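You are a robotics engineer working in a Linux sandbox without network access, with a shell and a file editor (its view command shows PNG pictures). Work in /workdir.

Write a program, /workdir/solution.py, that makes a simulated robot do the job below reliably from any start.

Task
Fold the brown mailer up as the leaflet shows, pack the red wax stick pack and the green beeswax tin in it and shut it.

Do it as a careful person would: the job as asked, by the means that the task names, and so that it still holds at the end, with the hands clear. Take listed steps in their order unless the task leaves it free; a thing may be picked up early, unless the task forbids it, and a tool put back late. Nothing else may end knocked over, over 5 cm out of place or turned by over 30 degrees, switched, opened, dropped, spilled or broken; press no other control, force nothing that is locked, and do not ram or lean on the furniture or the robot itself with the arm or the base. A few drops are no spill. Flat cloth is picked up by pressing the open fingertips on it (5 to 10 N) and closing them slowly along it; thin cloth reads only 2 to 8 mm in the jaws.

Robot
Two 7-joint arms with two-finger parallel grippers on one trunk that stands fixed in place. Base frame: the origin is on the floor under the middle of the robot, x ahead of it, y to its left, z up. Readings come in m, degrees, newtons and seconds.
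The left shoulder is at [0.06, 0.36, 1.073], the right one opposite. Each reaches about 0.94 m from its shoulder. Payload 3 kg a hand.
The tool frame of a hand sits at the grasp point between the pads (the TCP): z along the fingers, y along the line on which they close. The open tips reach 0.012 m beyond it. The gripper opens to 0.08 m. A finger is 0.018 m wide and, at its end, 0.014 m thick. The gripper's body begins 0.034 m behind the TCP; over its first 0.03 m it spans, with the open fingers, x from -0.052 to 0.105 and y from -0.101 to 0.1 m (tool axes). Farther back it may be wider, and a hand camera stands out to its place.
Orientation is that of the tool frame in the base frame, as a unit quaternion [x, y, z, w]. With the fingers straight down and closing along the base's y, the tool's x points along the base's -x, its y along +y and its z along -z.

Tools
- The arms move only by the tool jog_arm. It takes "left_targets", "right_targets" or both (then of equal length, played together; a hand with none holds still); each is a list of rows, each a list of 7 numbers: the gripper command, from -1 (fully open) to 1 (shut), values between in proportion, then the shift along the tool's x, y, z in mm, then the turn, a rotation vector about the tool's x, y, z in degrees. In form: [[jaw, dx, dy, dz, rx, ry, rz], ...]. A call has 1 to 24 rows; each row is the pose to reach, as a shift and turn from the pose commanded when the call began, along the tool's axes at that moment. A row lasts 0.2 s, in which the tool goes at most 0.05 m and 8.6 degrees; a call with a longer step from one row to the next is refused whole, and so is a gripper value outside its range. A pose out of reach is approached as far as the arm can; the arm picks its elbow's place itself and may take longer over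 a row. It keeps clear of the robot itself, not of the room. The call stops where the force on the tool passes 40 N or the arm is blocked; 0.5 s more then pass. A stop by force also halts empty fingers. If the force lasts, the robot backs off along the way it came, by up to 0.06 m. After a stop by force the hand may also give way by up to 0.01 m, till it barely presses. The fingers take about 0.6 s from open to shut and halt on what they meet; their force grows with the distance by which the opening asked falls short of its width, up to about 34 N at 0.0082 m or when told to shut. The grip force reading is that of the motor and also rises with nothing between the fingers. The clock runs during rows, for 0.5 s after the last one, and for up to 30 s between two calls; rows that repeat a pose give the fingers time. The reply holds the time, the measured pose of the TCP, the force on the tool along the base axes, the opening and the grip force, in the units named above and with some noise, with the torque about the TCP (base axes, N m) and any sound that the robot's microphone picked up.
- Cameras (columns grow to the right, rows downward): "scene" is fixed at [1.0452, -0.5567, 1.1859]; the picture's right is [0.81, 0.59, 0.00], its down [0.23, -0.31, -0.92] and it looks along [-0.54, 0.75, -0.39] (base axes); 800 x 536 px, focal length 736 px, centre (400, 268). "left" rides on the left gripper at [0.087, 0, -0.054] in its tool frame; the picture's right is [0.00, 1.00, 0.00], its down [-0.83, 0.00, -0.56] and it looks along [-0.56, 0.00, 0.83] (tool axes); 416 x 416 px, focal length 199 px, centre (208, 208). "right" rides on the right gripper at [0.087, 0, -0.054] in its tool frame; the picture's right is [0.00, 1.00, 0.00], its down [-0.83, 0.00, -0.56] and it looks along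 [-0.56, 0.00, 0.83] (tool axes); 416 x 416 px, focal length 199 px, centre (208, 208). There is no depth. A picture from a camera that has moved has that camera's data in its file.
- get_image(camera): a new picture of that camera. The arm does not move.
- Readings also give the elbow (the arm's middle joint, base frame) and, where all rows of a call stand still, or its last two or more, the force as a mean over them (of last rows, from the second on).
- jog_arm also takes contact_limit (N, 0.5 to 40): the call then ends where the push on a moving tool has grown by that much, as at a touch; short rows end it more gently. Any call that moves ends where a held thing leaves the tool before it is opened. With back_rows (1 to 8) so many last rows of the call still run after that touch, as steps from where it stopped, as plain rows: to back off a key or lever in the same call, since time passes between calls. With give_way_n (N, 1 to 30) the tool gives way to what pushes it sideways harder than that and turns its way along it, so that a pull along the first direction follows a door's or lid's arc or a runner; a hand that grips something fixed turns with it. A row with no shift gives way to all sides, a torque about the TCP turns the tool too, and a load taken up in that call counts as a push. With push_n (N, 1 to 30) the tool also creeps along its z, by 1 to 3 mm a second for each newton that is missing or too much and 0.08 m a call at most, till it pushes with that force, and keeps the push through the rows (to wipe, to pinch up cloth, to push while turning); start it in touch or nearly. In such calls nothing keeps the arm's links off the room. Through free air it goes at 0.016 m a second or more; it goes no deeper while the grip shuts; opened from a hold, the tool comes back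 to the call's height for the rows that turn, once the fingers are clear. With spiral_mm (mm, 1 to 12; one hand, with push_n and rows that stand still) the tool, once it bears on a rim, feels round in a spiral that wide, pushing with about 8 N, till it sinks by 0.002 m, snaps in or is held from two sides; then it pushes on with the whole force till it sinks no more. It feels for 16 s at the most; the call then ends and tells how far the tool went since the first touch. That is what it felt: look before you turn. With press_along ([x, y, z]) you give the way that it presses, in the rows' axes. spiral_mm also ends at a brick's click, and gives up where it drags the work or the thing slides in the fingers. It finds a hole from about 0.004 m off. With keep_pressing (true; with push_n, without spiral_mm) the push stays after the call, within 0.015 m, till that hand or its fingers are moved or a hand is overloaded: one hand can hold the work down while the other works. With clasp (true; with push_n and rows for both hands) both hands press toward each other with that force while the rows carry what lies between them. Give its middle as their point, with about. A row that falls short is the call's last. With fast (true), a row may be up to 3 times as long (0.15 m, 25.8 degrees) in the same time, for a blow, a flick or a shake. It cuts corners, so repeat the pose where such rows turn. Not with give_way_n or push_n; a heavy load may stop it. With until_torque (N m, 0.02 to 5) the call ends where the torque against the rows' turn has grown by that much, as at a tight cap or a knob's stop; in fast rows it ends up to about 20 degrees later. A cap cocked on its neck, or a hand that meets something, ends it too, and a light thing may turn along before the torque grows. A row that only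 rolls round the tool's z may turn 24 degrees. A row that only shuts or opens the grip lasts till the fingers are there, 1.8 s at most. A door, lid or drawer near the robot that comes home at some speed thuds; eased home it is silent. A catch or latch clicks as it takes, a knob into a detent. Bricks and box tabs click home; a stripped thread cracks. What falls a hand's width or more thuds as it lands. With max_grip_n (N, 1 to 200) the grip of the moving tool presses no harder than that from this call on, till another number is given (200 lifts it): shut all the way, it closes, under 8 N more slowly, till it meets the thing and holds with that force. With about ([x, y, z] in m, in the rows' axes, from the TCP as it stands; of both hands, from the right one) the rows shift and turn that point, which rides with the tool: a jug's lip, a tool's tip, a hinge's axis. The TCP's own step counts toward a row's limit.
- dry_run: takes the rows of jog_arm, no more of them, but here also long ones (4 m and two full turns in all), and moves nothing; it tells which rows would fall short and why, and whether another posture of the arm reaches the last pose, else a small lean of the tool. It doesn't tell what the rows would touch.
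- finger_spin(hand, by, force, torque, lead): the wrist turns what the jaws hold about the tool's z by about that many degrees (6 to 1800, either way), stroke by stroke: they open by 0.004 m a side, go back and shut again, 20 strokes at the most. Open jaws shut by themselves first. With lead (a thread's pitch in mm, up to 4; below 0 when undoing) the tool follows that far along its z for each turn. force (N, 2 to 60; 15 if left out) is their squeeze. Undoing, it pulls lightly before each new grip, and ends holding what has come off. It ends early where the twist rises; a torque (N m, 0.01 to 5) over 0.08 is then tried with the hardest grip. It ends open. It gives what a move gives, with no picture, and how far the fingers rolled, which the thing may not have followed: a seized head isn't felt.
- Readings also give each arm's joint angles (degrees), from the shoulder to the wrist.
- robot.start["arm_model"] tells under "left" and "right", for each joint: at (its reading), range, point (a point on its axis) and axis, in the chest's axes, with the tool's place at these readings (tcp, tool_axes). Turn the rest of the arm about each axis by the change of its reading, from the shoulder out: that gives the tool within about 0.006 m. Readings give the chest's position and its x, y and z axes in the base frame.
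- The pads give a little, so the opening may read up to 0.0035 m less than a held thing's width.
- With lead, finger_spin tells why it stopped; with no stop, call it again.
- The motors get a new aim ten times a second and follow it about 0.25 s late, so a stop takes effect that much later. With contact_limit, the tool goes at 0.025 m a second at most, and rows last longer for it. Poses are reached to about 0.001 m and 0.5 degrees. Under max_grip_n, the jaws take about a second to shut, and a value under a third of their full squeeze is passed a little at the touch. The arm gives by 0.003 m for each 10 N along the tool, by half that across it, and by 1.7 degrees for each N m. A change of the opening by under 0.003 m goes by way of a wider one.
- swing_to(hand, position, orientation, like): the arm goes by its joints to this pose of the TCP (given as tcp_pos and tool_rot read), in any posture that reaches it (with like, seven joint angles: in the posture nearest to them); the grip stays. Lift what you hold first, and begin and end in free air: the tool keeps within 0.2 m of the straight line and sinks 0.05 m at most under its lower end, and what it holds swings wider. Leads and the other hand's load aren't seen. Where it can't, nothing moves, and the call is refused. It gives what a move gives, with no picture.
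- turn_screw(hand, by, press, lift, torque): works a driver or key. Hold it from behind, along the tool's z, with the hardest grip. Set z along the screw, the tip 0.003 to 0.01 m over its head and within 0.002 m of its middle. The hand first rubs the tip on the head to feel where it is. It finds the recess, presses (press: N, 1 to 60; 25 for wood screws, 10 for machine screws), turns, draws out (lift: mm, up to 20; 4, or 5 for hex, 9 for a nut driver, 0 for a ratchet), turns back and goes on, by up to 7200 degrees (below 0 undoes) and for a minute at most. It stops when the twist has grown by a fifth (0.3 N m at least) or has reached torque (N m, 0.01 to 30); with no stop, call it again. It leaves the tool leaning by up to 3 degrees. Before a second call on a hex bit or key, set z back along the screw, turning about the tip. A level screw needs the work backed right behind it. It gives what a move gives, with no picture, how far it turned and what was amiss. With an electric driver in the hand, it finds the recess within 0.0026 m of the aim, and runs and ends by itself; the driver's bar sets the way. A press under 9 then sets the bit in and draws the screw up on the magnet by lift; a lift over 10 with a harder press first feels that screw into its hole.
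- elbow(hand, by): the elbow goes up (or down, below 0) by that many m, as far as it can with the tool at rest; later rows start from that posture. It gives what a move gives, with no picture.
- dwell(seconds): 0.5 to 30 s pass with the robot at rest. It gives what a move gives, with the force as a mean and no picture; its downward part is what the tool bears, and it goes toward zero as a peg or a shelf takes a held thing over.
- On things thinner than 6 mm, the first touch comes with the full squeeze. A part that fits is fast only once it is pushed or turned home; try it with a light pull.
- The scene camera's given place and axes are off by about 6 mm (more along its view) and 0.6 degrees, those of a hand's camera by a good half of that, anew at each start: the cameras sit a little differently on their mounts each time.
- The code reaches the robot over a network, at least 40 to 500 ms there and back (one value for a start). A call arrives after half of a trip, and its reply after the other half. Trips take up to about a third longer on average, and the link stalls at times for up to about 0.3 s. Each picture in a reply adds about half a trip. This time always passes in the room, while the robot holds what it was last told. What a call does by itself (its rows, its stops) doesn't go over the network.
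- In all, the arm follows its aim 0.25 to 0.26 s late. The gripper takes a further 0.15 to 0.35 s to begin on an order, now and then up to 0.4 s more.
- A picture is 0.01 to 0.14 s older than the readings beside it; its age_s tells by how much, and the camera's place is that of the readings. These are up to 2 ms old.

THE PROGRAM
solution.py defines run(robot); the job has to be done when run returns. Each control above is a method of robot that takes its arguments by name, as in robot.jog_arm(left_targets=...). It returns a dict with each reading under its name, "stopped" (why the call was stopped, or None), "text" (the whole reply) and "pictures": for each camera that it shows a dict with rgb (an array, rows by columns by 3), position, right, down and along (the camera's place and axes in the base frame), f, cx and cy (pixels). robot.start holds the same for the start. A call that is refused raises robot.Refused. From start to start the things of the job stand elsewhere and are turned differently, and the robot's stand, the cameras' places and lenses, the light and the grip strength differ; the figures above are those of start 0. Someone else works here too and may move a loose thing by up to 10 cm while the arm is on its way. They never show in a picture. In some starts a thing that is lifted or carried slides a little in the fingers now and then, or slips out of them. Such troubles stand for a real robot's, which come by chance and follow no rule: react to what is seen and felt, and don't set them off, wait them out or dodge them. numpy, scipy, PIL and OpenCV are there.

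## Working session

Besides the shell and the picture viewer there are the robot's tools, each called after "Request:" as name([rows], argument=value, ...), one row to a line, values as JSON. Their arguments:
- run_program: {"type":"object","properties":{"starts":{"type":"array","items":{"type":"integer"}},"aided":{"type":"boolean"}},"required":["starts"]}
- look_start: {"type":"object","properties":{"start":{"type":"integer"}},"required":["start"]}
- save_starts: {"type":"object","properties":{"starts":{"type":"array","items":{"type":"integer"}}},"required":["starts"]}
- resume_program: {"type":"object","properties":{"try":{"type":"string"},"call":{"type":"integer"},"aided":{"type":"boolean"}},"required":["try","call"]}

Start 0 reads:
t: 0.0
left_tcp_pos: [0.4929, 0.1989, 0.9918]
left_tool_rot: [0.001, 1.0, 0.0, 0.0]
left_ft_force: [0.3, -0.1, -0.2]
left_moment: [0.0, 0.0, 0.04]
left_gripper_width: 0.0801
left_finger_force: 0.1
left_joint angles: [14.5, -8.4, 5.9, 140.9, 1.2, 47.5, 19.4]
left_elbow: [0.0897, 0.3438, 1.397]
right_tcp_pos: [0.5116, -0.217, 0.9894]
right_tool_rot: [0.0, 1.0, 0.0, 0.0]
right_ft_force: [-0.3, 0.4, 0.1]
right_moment: [-0.01, 0.03, 0.01]
right_gripper_width: 0.0802
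right_finger_force: 0.0
right_joint angles: [12.1, -6.3, 5.4, 139.0, 0.8, 47.3, 17.0]
right_elbow: [0.1043, -0.3445, 1.3946]
chest position: [0.0, -0.0001, 1.0731]
chest axes: [[1.0, 0.0, 0.0], [0.0, 1.0, 0.0], [0.0, 0.0, 1.0]]
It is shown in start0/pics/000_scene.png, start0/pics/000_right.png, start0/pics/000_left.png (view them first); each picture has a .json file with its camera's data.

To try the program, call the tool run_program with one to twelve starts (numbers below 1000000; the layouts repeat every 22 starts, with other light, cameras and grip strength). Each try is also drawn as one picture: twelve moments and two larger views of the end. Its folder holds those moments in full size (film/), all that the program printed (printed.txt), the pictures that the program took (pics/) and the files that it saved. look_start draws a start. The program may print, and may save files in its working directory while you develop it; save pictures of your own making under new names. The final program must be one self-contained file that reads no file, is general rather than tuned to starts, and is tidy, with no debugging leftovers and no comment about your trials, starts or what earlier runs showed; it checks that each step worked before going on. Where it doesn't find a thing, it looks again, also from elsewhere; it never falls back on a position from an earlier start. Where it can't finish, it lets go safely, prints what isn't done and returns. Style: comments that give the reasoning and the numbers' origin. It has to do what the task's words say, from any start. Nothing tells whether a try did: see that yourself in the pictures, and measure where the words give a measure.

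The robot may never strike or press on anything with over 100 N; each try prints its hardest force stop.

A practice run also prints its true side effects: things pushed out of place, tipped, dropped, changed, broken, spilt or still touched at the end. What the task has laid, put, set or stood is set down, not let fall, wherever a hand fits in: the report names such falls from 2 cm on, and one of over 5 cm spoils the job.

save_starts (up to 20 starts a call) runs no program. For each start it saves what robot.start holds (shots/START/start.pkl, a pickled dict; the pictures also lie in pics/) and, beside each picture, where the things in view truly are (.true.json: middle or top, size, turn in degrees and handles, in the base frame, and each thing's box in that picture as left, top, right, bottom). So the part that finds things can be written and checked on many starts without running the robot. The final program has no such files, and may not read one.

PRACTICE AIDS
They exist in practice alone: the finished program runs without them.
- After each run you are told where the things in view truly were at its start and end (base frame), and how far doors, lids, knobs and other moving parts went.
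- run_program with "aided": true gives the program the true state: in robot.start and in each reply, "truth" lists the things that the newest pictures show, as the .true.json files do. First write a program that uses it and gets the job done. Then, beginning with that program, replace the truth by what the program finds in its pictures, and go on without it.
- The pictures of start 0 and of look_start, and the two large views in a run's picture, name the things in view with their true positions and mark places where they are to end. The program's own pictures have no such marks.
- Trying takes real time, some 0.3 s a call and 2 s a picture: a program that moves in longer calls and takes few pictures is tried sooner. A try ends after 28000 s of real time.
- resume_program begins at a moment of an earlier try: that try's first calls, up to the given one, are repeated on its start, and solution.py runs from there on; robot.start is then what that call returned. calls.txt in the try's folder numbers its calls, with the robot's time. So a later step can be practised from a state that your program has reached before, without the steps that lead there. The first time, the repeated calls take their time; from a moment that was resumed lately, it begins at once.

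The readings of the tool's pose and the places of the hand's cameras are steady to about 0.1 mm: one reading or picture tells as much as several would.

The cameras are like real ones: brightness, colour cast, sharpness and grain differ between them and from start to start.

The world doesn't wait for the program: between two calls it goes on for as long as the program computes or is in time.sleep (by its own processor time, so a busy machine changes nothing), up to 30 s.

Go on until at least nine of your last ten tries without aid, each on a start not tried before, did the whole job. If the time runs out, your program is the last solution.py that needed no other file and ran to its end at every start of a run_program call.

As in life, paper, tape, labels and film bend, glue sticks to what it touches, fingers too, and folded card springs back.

```bash
cd /workdir; ls -laR . | head -50; for f in start0/pics/*.json; do echo $f; cat $f; echo; done; nproc; free -g; python3 -V
```

```text
.:
total 16
drwxr-xr-x  4 agent agent 4096 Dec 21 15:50 .
drwxr-xr-x 22 root  root  4096 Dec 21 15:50 ..
drwxr-xr-x  2 agent agent 4096 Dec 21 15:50 pics
drwxr-xr-x  3 agent agent 4096 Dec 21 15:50 start0

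./pics:
total 8
drwxr-xr-x 2 agent agent 4096 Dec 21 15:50 .
drwxr-xr-x 4 agent agent 4096 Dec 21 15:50 ..

./start0:
total 12
drwxr-xr-x 3 agent agent 4096 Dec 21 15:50 .
drwxr-xr-x 4 agent agent 4096 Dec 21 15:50 ..
drwxr-xr-x 2 agent agent 4096 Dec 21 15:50 pics

./start0/pics:
total 1104
drwxr-xr-x 2 agent agent   4096 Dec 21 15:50 .
drwxr-xr-x 3 agent agent   4096 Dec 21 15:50 ..
-rw-r--r-- 1 agent agent    197 Jan  1  1970 000_left.json
-rw-r--r-- 1 agent agent 274831 Jan  1  1970 000_left.png
-rw-r--r-- 1 agent agent    196 Jan  1  1970 000_right.json
-rw-r--r-- 1 agent agent 258346 Jan  1  1970 000_right.png
-rw-r--r-- 1 agent agent    198 Jan  1  1970 000_scene.json
-rw-r--r-- 1 agent agent 566158 Jan  1  1970 000_scene.png
start0/pics/000_left.json
{"position": [0.4052, 0.1994, 1.0458], "right": [0.0016, 1.0, -0.0011], "down": [0.8267, -0.0006, 0.5627], "along": [0.5627, -0.0018, -0.8267], "f": 198.8, "cx": 208.0, "cy": 208.0, "age_s": 0.101}
start0/pics/000_right.json
{"position": [0.4254, -0.217, 1.0427], "right": [0.0004, 1.0, -0.0011], "down": [0.8263, 0.0002, 0.5633], "along": [0.5633, -0.0012, -0.8263], "f": 198.8, "cx": 208.0, "cy": 208.0, "age_s": 0.085}
start0/pics/000_scene.json
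{"position": [1.0452, -0.5567, 1.1859], "right": [0.8095, 0.5872, 0.0], "down": [0.2269, -0.3128, -0.9223], "along": [-0.5416, 0.7466, -0.3864], "f": 736.3, "cx": 400.0, "cy": 268.0, "age_s": 0.079}
2
               total        used        free      shared  buff/cache   available
Mem:               3           0           3           0           0           3
Swap:              0           0           0
Python 3.13.15
```

View /workdir/start0/pics/000_scene.png

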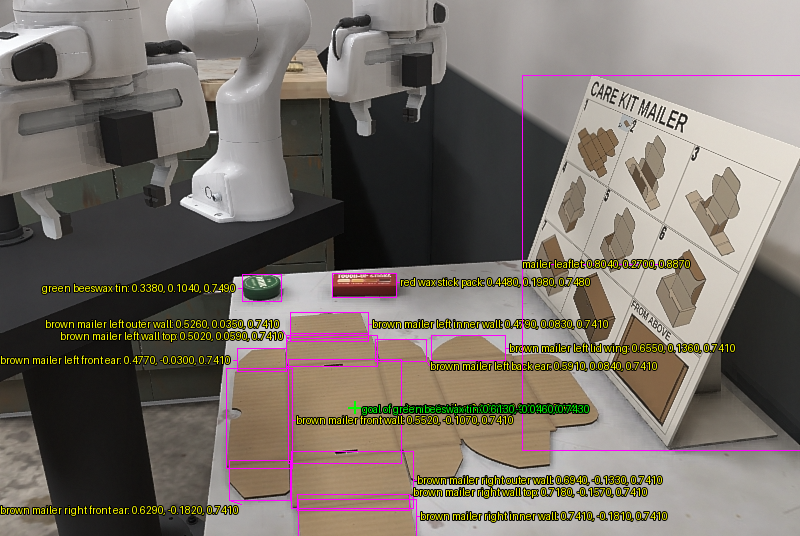

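View /workdir/start0/pics/000_right.png

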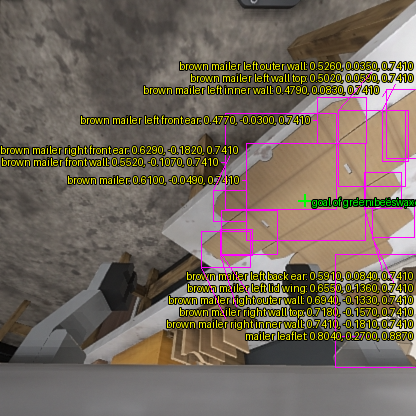

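View /workdir/start0/pics/000_left.png

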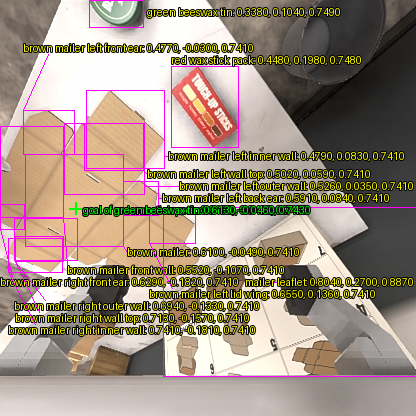

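Request:
save_starts(starts=[0,1,2,3,4,5,6,7,8,9,10,11,12,13,14,15,16,17,18,19])

```text
shots/0: start.pkl, pics/000_scene.true.json, pics/000_right.true.json, pics/000_left.true.json
shots/1: start.pkl, pics/000_scene.true.json, pics/000_right.true.json, pics/000_left.true.json
shots/2: start.pkl, pics/000_scene.true.json, pics/000_right.true.json, pics/000_left.true.json
shots/3: start.pkl, pics/000_scene.true.json, pics/000_right.true.json, pics/000_left.true.json
shots/4: start.pkl, pics/000_scene.true.json, pics/000_right.true.json, pics/000_left.true.json
shots/5: start.pkl, pics/000_scene.true.json, pics/000_right.true.json, pics/000_left.true.json
shots/6: start.pkl, pics/000_scene.true.json, pics/000_right.true.json, pics/000_left.true.json
shots/7: start.pkl, pics/000_scene.true.json, pics/000_right.true.json, pics/000_left.true.json
shots/8: start.pkl, pics/000_scene.true.json, pics/000_right.true.json, pics/000_left.true.json
shots/9: start.pkl, pics/000_scene.true.json, pics/000_right.true.json, pics/000_left.true.json
shots/10: start.pkl, pics/000_scene.true.json, pics/000_right.true.json, pics/000_left.true.json
shots/11: start.pkl, pics/000_scene.true.json, pics/000_right.true.json, pics/000_left.true.json
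shots/12: start.pkl, pics/000_scene.true.json, pics/000_right.true.json, pics/000_left.true.json
shots/13: start.pkl, pics/000_scene.true.json, pics/000_right.true.json, pics/000_left.true.json
shots/14: start.pkl, pics/000_scene.true.json, pics/000_right.true.json, pics/000_left.true.json
shots/15: start.pkl, pics/000_scene.true.json, pics/000_right.true.json, pics/000_left.true.json
shots/16: start.pkl, pics/000_scene.true.json, pics/000_right.true.json, pics/000_left.true.json
shots/17: start.pkl, pics/000_scene.true.json, pics/000_right.true.json, pics/000_left.true.json
shots/18: start.pkl, pics/000_scene.true.json, pics/000_right.true.json, pics/000_left.true.json
shots/19: start.pkl, pics/000_scene.true.json, pics/000_right.true.json, pics/000_left.true.json
```

```bash
cd /workdir; ls -R shots | head -40; ls pics | head; python3 -c "import numpy, scipy, cv2, PIL; print(numpy.__version__, scipy.__version__, cv2.__version__, PIL.__version__)"; pip list 2>/dev/null
```

```text
shots:
0
1
10
11
12
13
14
15
16
17
18
19
2
3
4
5
6
7
8
9

shots/0:
pics
start.pkl

shots/0/pics:
000_left.json
000_left.png
000_left.true.json
000_right.json
000_right.png
000_right.true.json
000_scene.json
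000_scene.png
000_scene.true.json

shots/1:
pics
start.pkl
2.3.5 1.16.1 4.12.0 12.3.0
```

Request:
save_starts(starts=[20,21])

```text
shots/20: start.pkl, pics/000_scene.true.json, pics/000_right.true.json, pics/000_left.true.json
shots/21: start.pkl, pics/000_scene.true.json, pics/000_right.true.json, pics/000_left.true.json
```

```bash
cd /workdir; cat shots/0/pics/000_scene.true.json; echo; python3 -c "
import pickle
s=pickle.load(open('shots/0/start.pkl','rb'))
for k,v in s.items():
    if k=='pictures':
        for c,p in v.items(): print(c,{a:(b if a!='rgb' else b.shape) for a,b in p.items()})
    else: print(k,':',v)
"
```

```text
{"time_s": 0.0, "things": [{"name": "brown mailer", "centre": [0.61, -0.049, 0.741], "size": [0.176, 0.103, 0.003], "yaw": -45.0, "tilt": 0, "foot_top_z": [0.74, 0.743], "box": [288, 359, 401, 463]}, {"name": "red wax stick pack", "centre": [0.448, 0.198, 0.748], "size": [0.09, 0.044, 0.017], "yaw": 38.0, "tilt": 0, "foot_top_z": [0.74, 0.757], "box": [332, 273, 396, 297]}, {"name": "brown mailer inside", "top": [0.613, -0.046, 0.743], "size": [0.132, 0.076], "yaw": -45.0}, {"name": "green beeswax tin", "centre": [0.338, 0.104, 0.749], "size": [0.054, 0.054, 0.018], "yaw": 146.0, "tilt": 0, "foot_top_z": [0.74, 0.758], "box": [242, 274, 281, 301]}, {"name": "brown mailer front wall", "centre": [0.552, -0.107, 0.741], "moves": "turns", "axis": [-0.71, 0.71, 0.0], "pivot": [0.574, -0.085, 0.741], "now": 0.0, "shut_open": [90.0, 0.0], "box": [226, 368, 292, 468]}, {"name": "brown mailer left inner wall", "centre": [0.479, 0.083, 0.741], "handles": [[0.463, 0.098, 0.741]], "moves": "turns", "axis": [0.71, 0.71, 0.0], "pivot": [0.5, 0.062, 0.741], "now": -0.0, "shut_open": [90.0, 0.0], "box": [290, 312, 368, 338]}, {"name": "brown mailer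 right front ear", "centre": [0.629, -0.182, 0.741], "handles": [[0.644, -0.191, 0.741]], "moves": "turns", "axis": [-0.71, -0.71, 0.0], "pivot": [0.612, -0.168, 0.741], "now": -0.0, "shut_open": [90.0, 0.0], "box": [229, 460, 290, 500]}, {"name": "brown mailer left wall top", "centre": [0.502, 0.059, 0.741], "moves": "turns", "axis": [0.71, 0.71, 0.0], "pivot": [0.505, 0.057, 0.741], "now": -0.0, "shut_open": [90.0, 0.0], "box": [290, 333, 368, 341]}, {"name": "brown mailer left back ear", "centre": [0.591, 0.084, 0.741], "handles": [[0.577, 0.093, 0.741]], "moves": "turns", "axis": [0.71, 0.71, 0.0], "pivot": [0.609, 0.07, 0.741], "now": 0.0, "shut_open": [90.0, 0.0], "box": [375, 339, 426, 361]}, {"name": "brown mailer left outer wall", "centre": [0.526, 0.035, 0.741], "moves": "turns", "axis": [0.71, 0.71, 0.0], "pivot": [0.548, 0.014, 0.741], "now": -0.0, "shut_open": [90.0, 0.0], "box": [286, 335, 377, 366]}, {"name": "brown mailer left lid wing", "centre": [0.655, 0.136, 0.741], "handles": [[0.647, 0.158, 0.741]], "moves": "turns", "axis": [0.71, 0.71, 0.0], "pivot": [0.67, 0.119, 0.741], "now": 0.0, "shut_open": [90.0, 0.0], "box": [431, 335, 505, 360]}, {"name": "brown mailer left front ear", "centre": [0.477, -0.03, 0.741], "handles": [[0.468, -0.015, 0.741]], "moves": "turns", "axis": [0.71, 0.71, 0.0], "pivot": [0.492, -0.047, 0.741], "now": -0.0, "shut_open": [90.0, 0.0], "box": [237, 348, 286, 371]}, {"name": "brown mailer right outer wall", "centre": [0.694, -0.133, 0.741], "moves": "turns", "axis": [-0.71, -0.71, 0.0], "pivot": [0.672, -0.111, 0.741], "now": -0.0, "shut_open": [90.0, 0.0], "box": [291, 451, 413, 508]}, {"name": "brown mailer right wall top", "centre": [0.718, -0.157, 0.741], "moves": "turns", "axis": [-0.71, -0.71, 0.0], "pivot": [0.716,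 -0.155, 0.741], "now": -0.0, "shut_open": [90.0, 0.0], "box": [297, 494, 409, 510]}, {"name": "brown mailer right inner wall", "centre": [0.741, -0.181, 0.741], "handles": [[0.757, -0.196, 0.741]], "moves": "turns", "axis": [-0.71, -0.71, 0.0], "pivot": [0.72, -0.159, 0.741], "now": -0.0, "shut_open": [90.0, 0.0], "box": [298, 499, 416, 536]}, {"name": "mailer leaflet", "centre": [0.804, 0.27, 0.887], "size": [0.42, 0.121, 0.295], "yaw": -43.0, "tilt": 0, "foot_top_z": [0.74, 1.035], "box": [522, 75, 800, 450]}]}
stopped : None
text : t: 0.0
left_tcp_pos: [0.4929, 0.1989, 0.9918]
left_tool_rot: [0.001, 1.0, 0.0, 0.0]
left_ft_force: [0.3, -0.1, -0.2]
left_moment: [0.0, 0.0, 0.04]
left_gripper_width: 0.0801
left_finger_force: 0.1
left_joint angles: [14.5, -8.4, 5.9, 140.9, 1.2, 47.5, 19.4]
left_elbow: [0.0897, 0.3438, 1.397]
right_tcp_pos: [0.5116, -0.217, 0.9894]
right_tool_rot: [0.0, 1.0, 0.0, 0.0]
right_ft_force: [-0.3, 0.4, 0.1]
right_moment: [-0.01, 0.03, 0.01]
right_gripper_width: 0.0802
right_finger_force: 0.0
right_joint angles: [12.1, -6.3, 5.4, 139.0, 0.8, 47.3, 17.0]
right_elbow: [0.1043, -0.3445, 1.3946]
chest position: [0.0, -0.0001, 1.0731]
chest axes: [[1.0, 0.0, 0.0], [0.0, 1.0, 0.0], [0.0, 0.0, 1.0]]
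t : 0.0
left_tcp_pos : [0.4929, 0.1989, 0.9918]
left_tool_rot : [0.001, 1.0, 0.0, 0.0]
left_ft_force : [0.3, -0.1, -0.2]
left_moment : [0.0, 0.0, 0.04]
left_gripper_width : 0.0801
left_finger_force : 0.1
left_joint angles : [14.5, -8.4, 5.9, 140.9, 1.2, 47.5, 19.4]
left_elbow : [0.0897, 0.3438, 1.397]
right_tcp_pos : [0.5116, -0.217, 0.9894]
right_tool_rot : [0.0, 1.0, 0.0, 0.0]
right_ft_force : [-0.3, 0.4, 0.1]
right_moment : [-0.01, 0.03, 0.01]
right_gripper_width : 0.0802
right_finger_force : 0.0
right_joint angles : [12.1, -6.3, 5.4, 139.0, 0.8, 47.3, 17.0]
right_elbow : [0.1043, -0.3445, 1.3946]
chest position : [0.0, -0.0001, 1.0731]
chest axes : [[1.0, 0.0, 0.0], [0.0, 1.0, 0.0], [0.0, 0.0, 1.0]]
scene {'position': array([ 1.0452, -0.5567,  1.1859]), 'right': array([0.8095, 0.5872, 0.    ]), 'down': array([ 0.2269, -0.3128, -0.9223]), 'along': array([-0.5416,  0.7466, -0.3864]), 'f': 736.3, 'cx': 400.0, 'cy': 268.0, 'age_s': 0.079, 'rgb': (536, 800, 3)}
right {'position': array([ 0.4254, -0.217 ,  1.0427]), 'right': array([ 4.0e-04,  1.0e+00, -1.1e-03]), 'down': array([8.263e-01, 2.000e-04, 5.633e-01]), 'along': array([ 0.5633, -0.0012, -0.8263]), 'f': 198.8, 'cx': 208.0, 'cy': 208.0, 'age_s': 0.085, 'rgb': (416, 416, 3)}
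left {'position': array([0.4052, 0.1994, 1.0458]), 'right': array([ 0.0016,  1.    , -0.0011]), 'down': array([ 8.267e-01, -6.000e-04,  5.627e-01]), 'along': array([ 0.5627, -0.0018, -0.8267]), 'f': 198.8, 'cx': 208.0, 'cy': 208.0, 'age_s': 0.101, 'rgb': (416, 416, 3)}
arm_model : {'left': {'at': [14.51, -8.44, 5.88, 140.93, 1.23, 47.49, 19.43], 'range': [[-164.0, 164.0], [-99.0, 99.0], [-164.0, 164.0], [6.0, 174.0], [-164.0, 164.0], [-33.0, 179.0], [-209.0, 119.0]], 'point': [[0.06, 0.36, 0.0], [0.06, 0.36, 0.0], [0.0151, 0.3716, 0.3126], [0.0916, 0.3431, 0.3246], [0.4103, 0.2283, 0.1258], [0.4103, 0.2283, 0.1258], [0.4932, 0.1988, 0.0188]], 'axis': [[0.0, 0.0, -1.0], [0.2506, 0.9681, 0.0], [0.142, -0.0368, -0.9892], [0.3473, 0.9376, 0.015], [-0.6945, 0.2464, 0.676], [0.3337, 0.9427, -0.0007], [0.0005, 0.0006, 1.0]], 'slides': [False, False, False, False, False, False, False], 'tcp': [0.4931, 0.1988, -0.0812], 'tool_axes': [[-1.0, 0.0012, 0.0005], [0.0012, 1.0, -0.0006], [-0.0005, -0.0006, -1.0]]}, 'right': {'at': [12.13, -6.28, 5.42, 138.95, 0.81, 47.3, 16.97], 'range': [[-164.0, 164.0], [-99.0, 99.0], [-164.0, 164.0], [6.0, 174.0], [-164.0, 164.0], [-33.0, 179.0], [-209.0, 119.0]], 'point': [[0.06, -0.36, 0.0], [0.06, -0.36, 0.0], [0.0262, -0.3673, 0.3141], [0.1044, -0.3425, 0.3231], [0.4275, -0.2427, 0.1233], [0.4275, -0.2427, 0.1233], [0.5117, -0.217, 0.0163]], 'axis': [[0.0, 0.0, 1.0], [-0.2101, 0.9777, 0.0], [-0.107, -0.023, 0.994], [-0.301, 0.9536, -0.0103], [0.703, 0.2145, -0.6781], [-0.2919, 0.9565, 0.0], [0.0001, 0.0001, -1.0]], 'slides': [False, False, False, False, False, False, False], 'tcp': [0.5117, -0.217, -0.0837], 'tool_axes': [[-1.0, 0.0, -0.0001], [0.0, 1.0, 0.0001], [0.0001, 0.0001, -1.0]]}}
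```

View /workdir/shots/0/pics/000_scene.png

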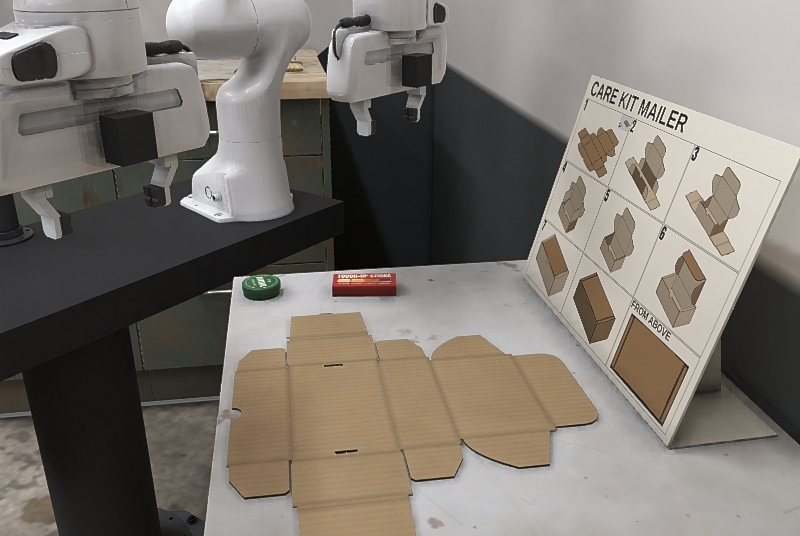

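```bash
cd /workdir; python3 -c "
import json,cv2,numpy as np,pickle
ims=[]
for i in range(22):
    th={}
    for c in ['scene','left','right']:
        for t in json.load(open(f'shots/{i}/pics/000_{c}.true.json'))['things']: th[t['name']]=t
    s=pickle.load(open(f'shots/{i}/start.pkl','rb'))
    print(i, 'L',s['left_tcp_pos'],'R',s['right_tcp_pos'],'chest',s['chest position'], 'cam',s['pictures']['scene']['position'],s['pictures']['scene']['f'],s['pictures']['left']['f'])
    for n,t in th.items():
        if 'moves' not in t: print('    ',n,t.get('centre',t.get('top')),t['size'],t['yaw'])
    im=cv2.imread(f'shots/{i}/pics/000_scene.png'); cv2.putText(im,str(i),(10,40),0,1.3,(0,0,255),3); ims.append(cv2.resize(im,(600,402),interpolation=cv2.INTER_AREA))
ims+= [ims[0]*0]*2
for k in range(2):
    cv2.imwrite(f'/tmp/m{k}.png',np.vstack([np.hstack(ims[k*12+r*3:k*12+r*3+3]) for r in range(4)]))
"
```

```text
0 L [0.4929, 0.1989, 0.9918] R [0.5116, -0.217, 0.9894] chest [0.0, -0.0001, 1.0731] cam [ 1.0452 -0.5567  1.1859] 736.3 198.8
     brown mailer [0.61, -0.049, 0.741] [0.176, 0.103, 0.003] -45.0
     red wax stick pack [0.448, 0.198, 0.748] [0.09, 0.044, 0.017] 38.0
     brown mailer inside [0.613, -0.046, 0.743] [0.132, 0.076] -45.0
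     green beeswax tin [0.338, 0.104, 0.749] [0.054, 0.054, 0.018] 146.0
     mailer leaflet [0.804, 0.27, 0.887] [0.42, 0.121, 0.295] -43.0
1 L [0.5338, 0.183, 0.9748] R [0.6167, -0.265, 1.0524] chest [-0.0001, 0.0001, 1.0729] cam [0.3491 0.7182 1.0841] 736.3 198.8
     brown mailer [0.573, -0.139, 0.741] [0.176, 0.103, 0.003] -96.0
     red wax stick pack [0.559, 0.112, 0.748] [0.09, 0.044, 0.017] 13.0
     brown mailer inside [0.577, -0.139, 0.743] [0.132, 0.076] -96.0
     green beeswax tin [0.748, 0.023, 0.749] [0.054, 0.054, 0.018] -171.0
2 L [0.6087, 0.3369, 1.074] R [0.655, -0.1713, 1.0521] chest [0.0001, -0.0, 1.0731] cam [ 0.777  -0.6947  1.1598] 736.3 198.8
     brown mailer [0.564, -0.042, 0.741] [0.176, 0.103, 0.003] -26.0
     red wax stick pack [0.509, 0.257, 0.748] [0.09, 0.044, 0.017] 48.0
     brown mailer inside [0.565, -0.038, 0.743] [0.132, 0.076] -26.0
     green beeswax tin [0.392, 0.158, 0.749] [0.054, 0.054, 0.018] 3.0
     mailer leaflet [0.753, 0.262, 0.887] [0.42, 0.121, 0.295] -43.0
3 L [0.5326, 0.3617, 0.9838] R [0.5067, -0.1369, 1.0146] chest [0.0001, -0.0, 1.073] cam [-0.2816  0.0948  1.2466] 736.3 198.8
     brown mailer [0.553, 0.045, 0.741] [0.176, 0.103, 0.003] -53.0
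     red wax stick pack [0.411, 0.261, 0.748] [0.09, 0.044, 0.017] 68.0
     brown mailer inside [0.556, 0.048, 0.743] [0.132, 0.076] -53.0
     green beeswax tin [0.356, 0.145, 0.749] [0.054, 0.054, 0.018] 139.0
4 L [0.547, 0.3194, 0.9766] R [0.5859, -0.2208, 0.9851] chest [0.0, -0.0001, 1.0729] cam [ 0.6224 -0.7763  1.1155] 736.3 198.8
     brown mailer [0.639, -0.034, 0.741] [0.176, 0.103, 0.003] -29.0
     red wax stick pack [0.46, 0.215, 0.748] [0.09, 0.044, 0.017] 25.0
     brown mailer inside [0.641, -0.03, 0.743] [0.132, 0.076] -29.0
     green beeswax tin [0.568, 0.247, 0.749] [0.054, 0.054, 0.018] -150.0
5 L [0.5519, 0.1781, 1.0495] R [0.4815, -0.2676, 1.0798] chest [0.0002, 0.0002, 1.0732] cam [ 1.0026 -0.6489  1.1591] 736.3 198.8
     brown mailer [0.593, -0.1, 0.741] [0.176, 0.103, 0.003] -48.0
     red wax stick pack [0.613, 0.194, 0.748] [0.09, 0.044, 0.017] -80.0
     brown mailer inside [0.596, -0.098, 0.743] [0.132, 0.076] -48.0
     green beeswax tin [0.374, 0.062, 0.749] [0.054, 0.054, 0.018] 128.0
     mailer leaflet [0.81, 0.198, 0.887] [0.42, 0.121, 0.295] -42.0
6 L [0.5023, 0.2491, 0.9844] R [0.5031, -0.1813, 1.0338] chest [0.0, 0.0, 1.0728] cam [ 1.0321 -0.6017  1.1033] 736.3 198.8
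     brown mailer [0.555, -0.023, 0.741] [0.176, 0.103, 0.003] -59.0
     red wax stick pack [0.342, 0.098, 0.748] [0.09, 0.044, 0.017] -3.0
     brown mailer inside [0.558, -0.021, 0.743] [0.132, 0.076] -59.0
     green beeswax tin [0.581, 0.214, 0.749] [0.054, 0.054, 0.018] -33.0
     mailer leaflet [0.764, 0.24, 0.887] [0.42, 0.121, 0.295] -40.0
7 L [0.6313, 0.2614, 1.0551] R [0.6114, -0.2314, 1.041] chest [-0.0, 0.0001, 1.0731] cam [ 0.5567 -1.1192  1.3273] 736.3 198.8
     brown mailer [0.561, -0.073, 0.741] [0.176, 0.103, 0.003] -60.0
     red wax stick pack [0.399, 0.184, 0.748] [0.09, 0.044, 0.017] -32.0
     brown mailer inside [0.565, -0.071, 0.743] [0.132, 0.076] -60.0
     green beeswax tin [0.325, 0.091, 0.749] [0.054, 0.054, 0.018] 64.0
     mailer leaflet [0.732, 0.271, 0.887] [0.42, 0.121, 0.295] -41.0
8 L [0.6004, 0.3345, 1.0065] R [0.5334, -0.2714, 1.0495] chest [-0.0, 0.0001, 1.073] cam [-0.2029  0.2716  1.0355] 736.3 198.8
     brown mailer [0.617, -0.09, 0.741] [0.176, 0.103, 0.003] -39.0
     red wax stick pack [0.55, 0.174, 0.748] [0.09, 0.044, 0.017] 171.0
     brown mailer inside [0.62, -0.087, 0.743] [0.132, 0.076] -39.0
     green beeswax tin [0.438, 0.13, 0.749] [0.054, 0.054, 0.018] 3.0
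     mailer leaflet [0.885, 0.195, 0.887] [0.42, 0.121, 0.295] -41.0
9 L [0.521, 0.2506, 1.0805] R [0.6304, -0.241, 0.9899] chest [-0.0002, -0.0001, 1.0729] cam [ 0.5945 -1.1507  1.093 ] 736.3 198.8
     brown mailer [0.627, -0.113, 0.741] [0.176, 0.103, 0.003] -40.0
     red wax stick pack [0.672, 0.199, 0.748] [0.09, 0.044, 0.017] -142.0
     brown mailer inside [0.629, -0.11, 0.743] [0.132, 0.076] -40.0
     green beeswax tin [0.492, 0.111, 0.749] [0.054, 0.054, 0.018] 91.0
10 L [0.4675, 0.2787, 0.9853] R [0.5049, -0.1504, 1.0601] chest [0.0001, -0.0001, 1.0728] cam [ 0.9523 -0.6073  1.1968] 691.5 198.8
     brown mailer [0.552, -0.051, 0.741] [0.176, 0.103, 0.003] -50.0
     red wax stick pack [0.432, 0.236, 0.748] [0.09, 0.044, 0.017] -28.0
     brown mailer inside [0.555, -0.049, 0.743] [0.132, 0.076] -50.0
     green beeswax tin [0.568, 0.232, 0.749] [0.054, 0.054, 0.018] 56.0
11 L [0.6092, 0.2999, 1.0539] R [0.5759, -0.2478, 1.0483] chest [-0.0, 0.0001, 1.0731] cam [0.2371 0.8156 1.083 ] 736.3 198.8
     brown mailer [0.447, -0.115, 0.741] [0.176, 0.103, 0.003] -70.0
     red wax stick pack [0.667, 0.137, 0.748] [0.09, 0.044, 0.017] -8.0
     brown mailer inside [0.451, -0.114, 0.743] [0.132, 0.076] -70.0
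     green beeswax tin [0.547, 0.131, 0.749] [0.054, 0.054, 0.018] 98.0
     thin shelf board [0.645, -0.493, 0.789] [0.095, 0.006, 0.09] 0.0
     mailer leaflet [0.816, -0.099, 0.887] [0.42, 0.121, 0.295] -93.0
12 L [0.4869, 0.2127, 1.0517] R [0.5888, -0.2761, 1.021] chest [-0.0001, 0.0, 1.073] cam [ 0.8246 -1.1499  1.3675] 736.3 198.8
     brown mailer [0.603, -0.088, 0.741] [0.176, 0.103, 0.003] -35.0
     red wax stick pack [0.49, 0.168, 0.748] [0.09, 0.044, 0.017] 160.0
     brown mailer inside [0.605, -0.085, 0.743] [0.132, 0.076] -35.0
     green beeswax tin [0.326, 0.015, 0.749] [0.054, 0.054, 0.018] 10.0
13 L [0.666, 0.1979, 0.9859] R [0.5629, -0.2939, 1.044] chest [-0.0001, 0.0, 1.0732] cam [0.2347 0.6976 1.2215] 736.3 198.8
     brown mailer [0.432, -0.143, 0.741] [0.176, 0.103, 0.003] -73.0
     red wax stick pack [0.65, 0.161, 0.748] [0.09, 0.044, 0.017] 15.0
     brown mailer inside [0.436, -0.142, 0.743] [0.132, 0.076] -73.0
     green beeswax tin [0.517, 0.136, 0.749] [0.054, 0.054, 0.018] -4.0
     thin shelf board [0.645, -0.535, 0.789] [0.095, 0.006, 0.09] 0.0
     mailer leaflet [0.815, -0.137, 0.887] [0.42, 0.121, 0.295] -89.0
14 L [0.5188, 0.1257, 1.0237] R [0.491, -0.2216, 1.0196] chest [-0.0001, -0.0002, 1.0731] cam [0.2396 0.6834 1.0897] 736.3 198.8
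     brown mailer [0.472, -0.136, 0.741] [0.176, 0.103, 0.003] -105.0
     red wax stick pack [0.666, 0.086, 0.748] [0.09, 0.044, 0.017] 42.0
     brown mailer inside [0.475, -0.137, 0.743] [0.132, 0.076] -105.0
     green beeswax tin [0.551, 0.126, 0.749] [0.054, 0.054, 0.018] -138.0
15 L [0.5758, 0.2185, 1.0812] R [0.5511, -0.2204, 0.9814] chest [0.0001, -0.0, 1.073] cam [ 0.0178 -1.1607  1.2909] 736.3 198.8
     brown mailer [0.466, -0.142, 0.741] [0.176, 0.103, 0.003] -126.0
     red wax stick pack [0.536, 0.146, 0.748] [0.09, 0.044, 0.017] -35.0
     brown mailer inside [0.469, -0.145, 0.743] [0.132, 0.076] -126.0
     green beeswax tin [0.384, 0.114, 0.749] [0.054, 0.054, 0.018] -52.0
16 L [0.482, 0.2354, 1.0534] R [0.5295, -0.1783, 1.0425] chest [0.0, -0.0, 1.0729] cam [ 0.88   -0.6249  1.1728] 731.5 198.8
     brown mailer [0.532, -0.045, 0.741] [0.176, 0.103, 0.003] -43.0
     red wax stick pack [0.471, 0.191, 0.748] [0.09, 0.044, 0.017] 27.0
     brown mailer inside [0.534, -0.042, 0.743] [0.132, 0.076] -43.0
     green beeswax tin [0.334, 0.148, 0.749] [0.054, 0.054, 0.018] -48.0
     mailer leaflet [0.778, 0.236, 0.887] [0.42, 0.121, 0.295] -47.0
17 L [0.6158, 0.1698, 1.0065] R [0.5263, -0.249, 1.0584] chest [0.0001, -0.0, 1.073] cam [-0.1283 -0.1006  1.1841] 736.3 198.8
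     brown mailer [0.672, -0.209, 0.741] [0.176, 0.103, 0.003] -32.0
     red wax stick pack [0.632, 0.177, 0.748] [0.09, 0.044, 0.017] -138.0
     brown mailer inside [0.675, -0.206, 0.743] [0.132, 0.076] -32.0
     green beeswax tin [0.497, 0.034, 0.749] [0.054, 0.054, 0.018] -9.0
     mailer leaflet [0.88, 0.133, 0.887] [0.42, 0.121, 0.295] -47.0
18 L [0.5875, 0.2265, 1.0038] R [0.4828, -0.2221, 1.0444] chest [0.0001, -0.0002, 1.0733] cam [-0.1362  0.0947  1.1427] 736.3 198.8
     brown mailer [0.667, -0.106, 0.741] [0.176, 0.103, 0.003] -8.0
     red wax stick pack [0.629, 0.25, 0.748] [0.09, 0.044, 0.017] 172.0
     brown mailer inside [0.667, -0.102, 0.743] [0.132, 0.076] -8.0
     green beeswax tin [0.475, 0.108, 0.749] [0.054, 0.054, 0.018] -131.0
     mailer leaflet [0.849, 0.242, 0.887] [0.42, 0.121, 0.295] -46.0
19 L [0.5971, 0.2839, 1.0418] R [0.5656, -0.2868, 0.9741] chest [0.0, -0.0001, 1.0731] cam [ 1.0729 -0.6654  1.137 ] 736.3 198.8
     brown mailer [0.543, -0.065, 0.741] [0.176, 0.103, 0.003] -58.0
     red wax stick pack [0.535, 0.209, 0.748] [0.09, 0.044, 0.017] -169.0
     brown mailer inside [0.547, -0.063, 0.743] [0.132, 0.076] -58.0
     green beeswax tin [0.387, 0.039, 0.749] [0.054, 0.054, 0.018] 51.0
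     mailer leaflet [0.863, 0.161, 0.887] [0.42, 0.121, 0.295] -45.0
20 L [0.4969, 0.1469, 1.0426] R [0.623, -0.2124, 0.983] chest [0.0, -0.0, 1.073] cam [1.0658 0.6643 1.0788] 736.3 198.8
     brown mailer [0.598, -0.069, 0.741] [0.176, 0.103, 0.003] -128.0
     red wax stick pack [0.85, -0.018, 0.748] [0.09, 0.044, 0.017] -42.0
     brown mailer inside [0.601, -0.071, 0.743] [0.132, 0.076] -128.0
     green beeswax tin [0.64, 0.174, 0.749] [0.054, 0.054, 0.018] 89.0
     mailer leaflet [0.765, -0.382, 0.887] [0.42, 0.121, 0.295] -134.0
21 L [0.5194, 0.2138, 0.9741] R [0.5384, -0.2718, 1.015] chest [0.0001, 0.0001, 1.0731] cam [ 0.0473 -0.8357  1.0404] 736.3 198.8
     brown mailer [0.349, -0.148, 0.741] [0.176, 0.103, 0.003] -90.0
     red wax stick pack [0.558, 0.105, 0.748] [0.09, 0.044, 0.017] 6.0
     brown mailer inside [0.353, -0.148, 0.743] [0.132, 0.076] -90.0
     green beeswax tin [0.359, 0.142, 0.749] [0.054, 0.054, 0.018] 43.0
     mailer leaflet [0.772, -0.167, 0.887] [0.42, 0.121, 0.295] -88.0
     thin shelf board [0.595, -0.501, 0.789] [0.095, 0.006, 0.09] 0.0
```

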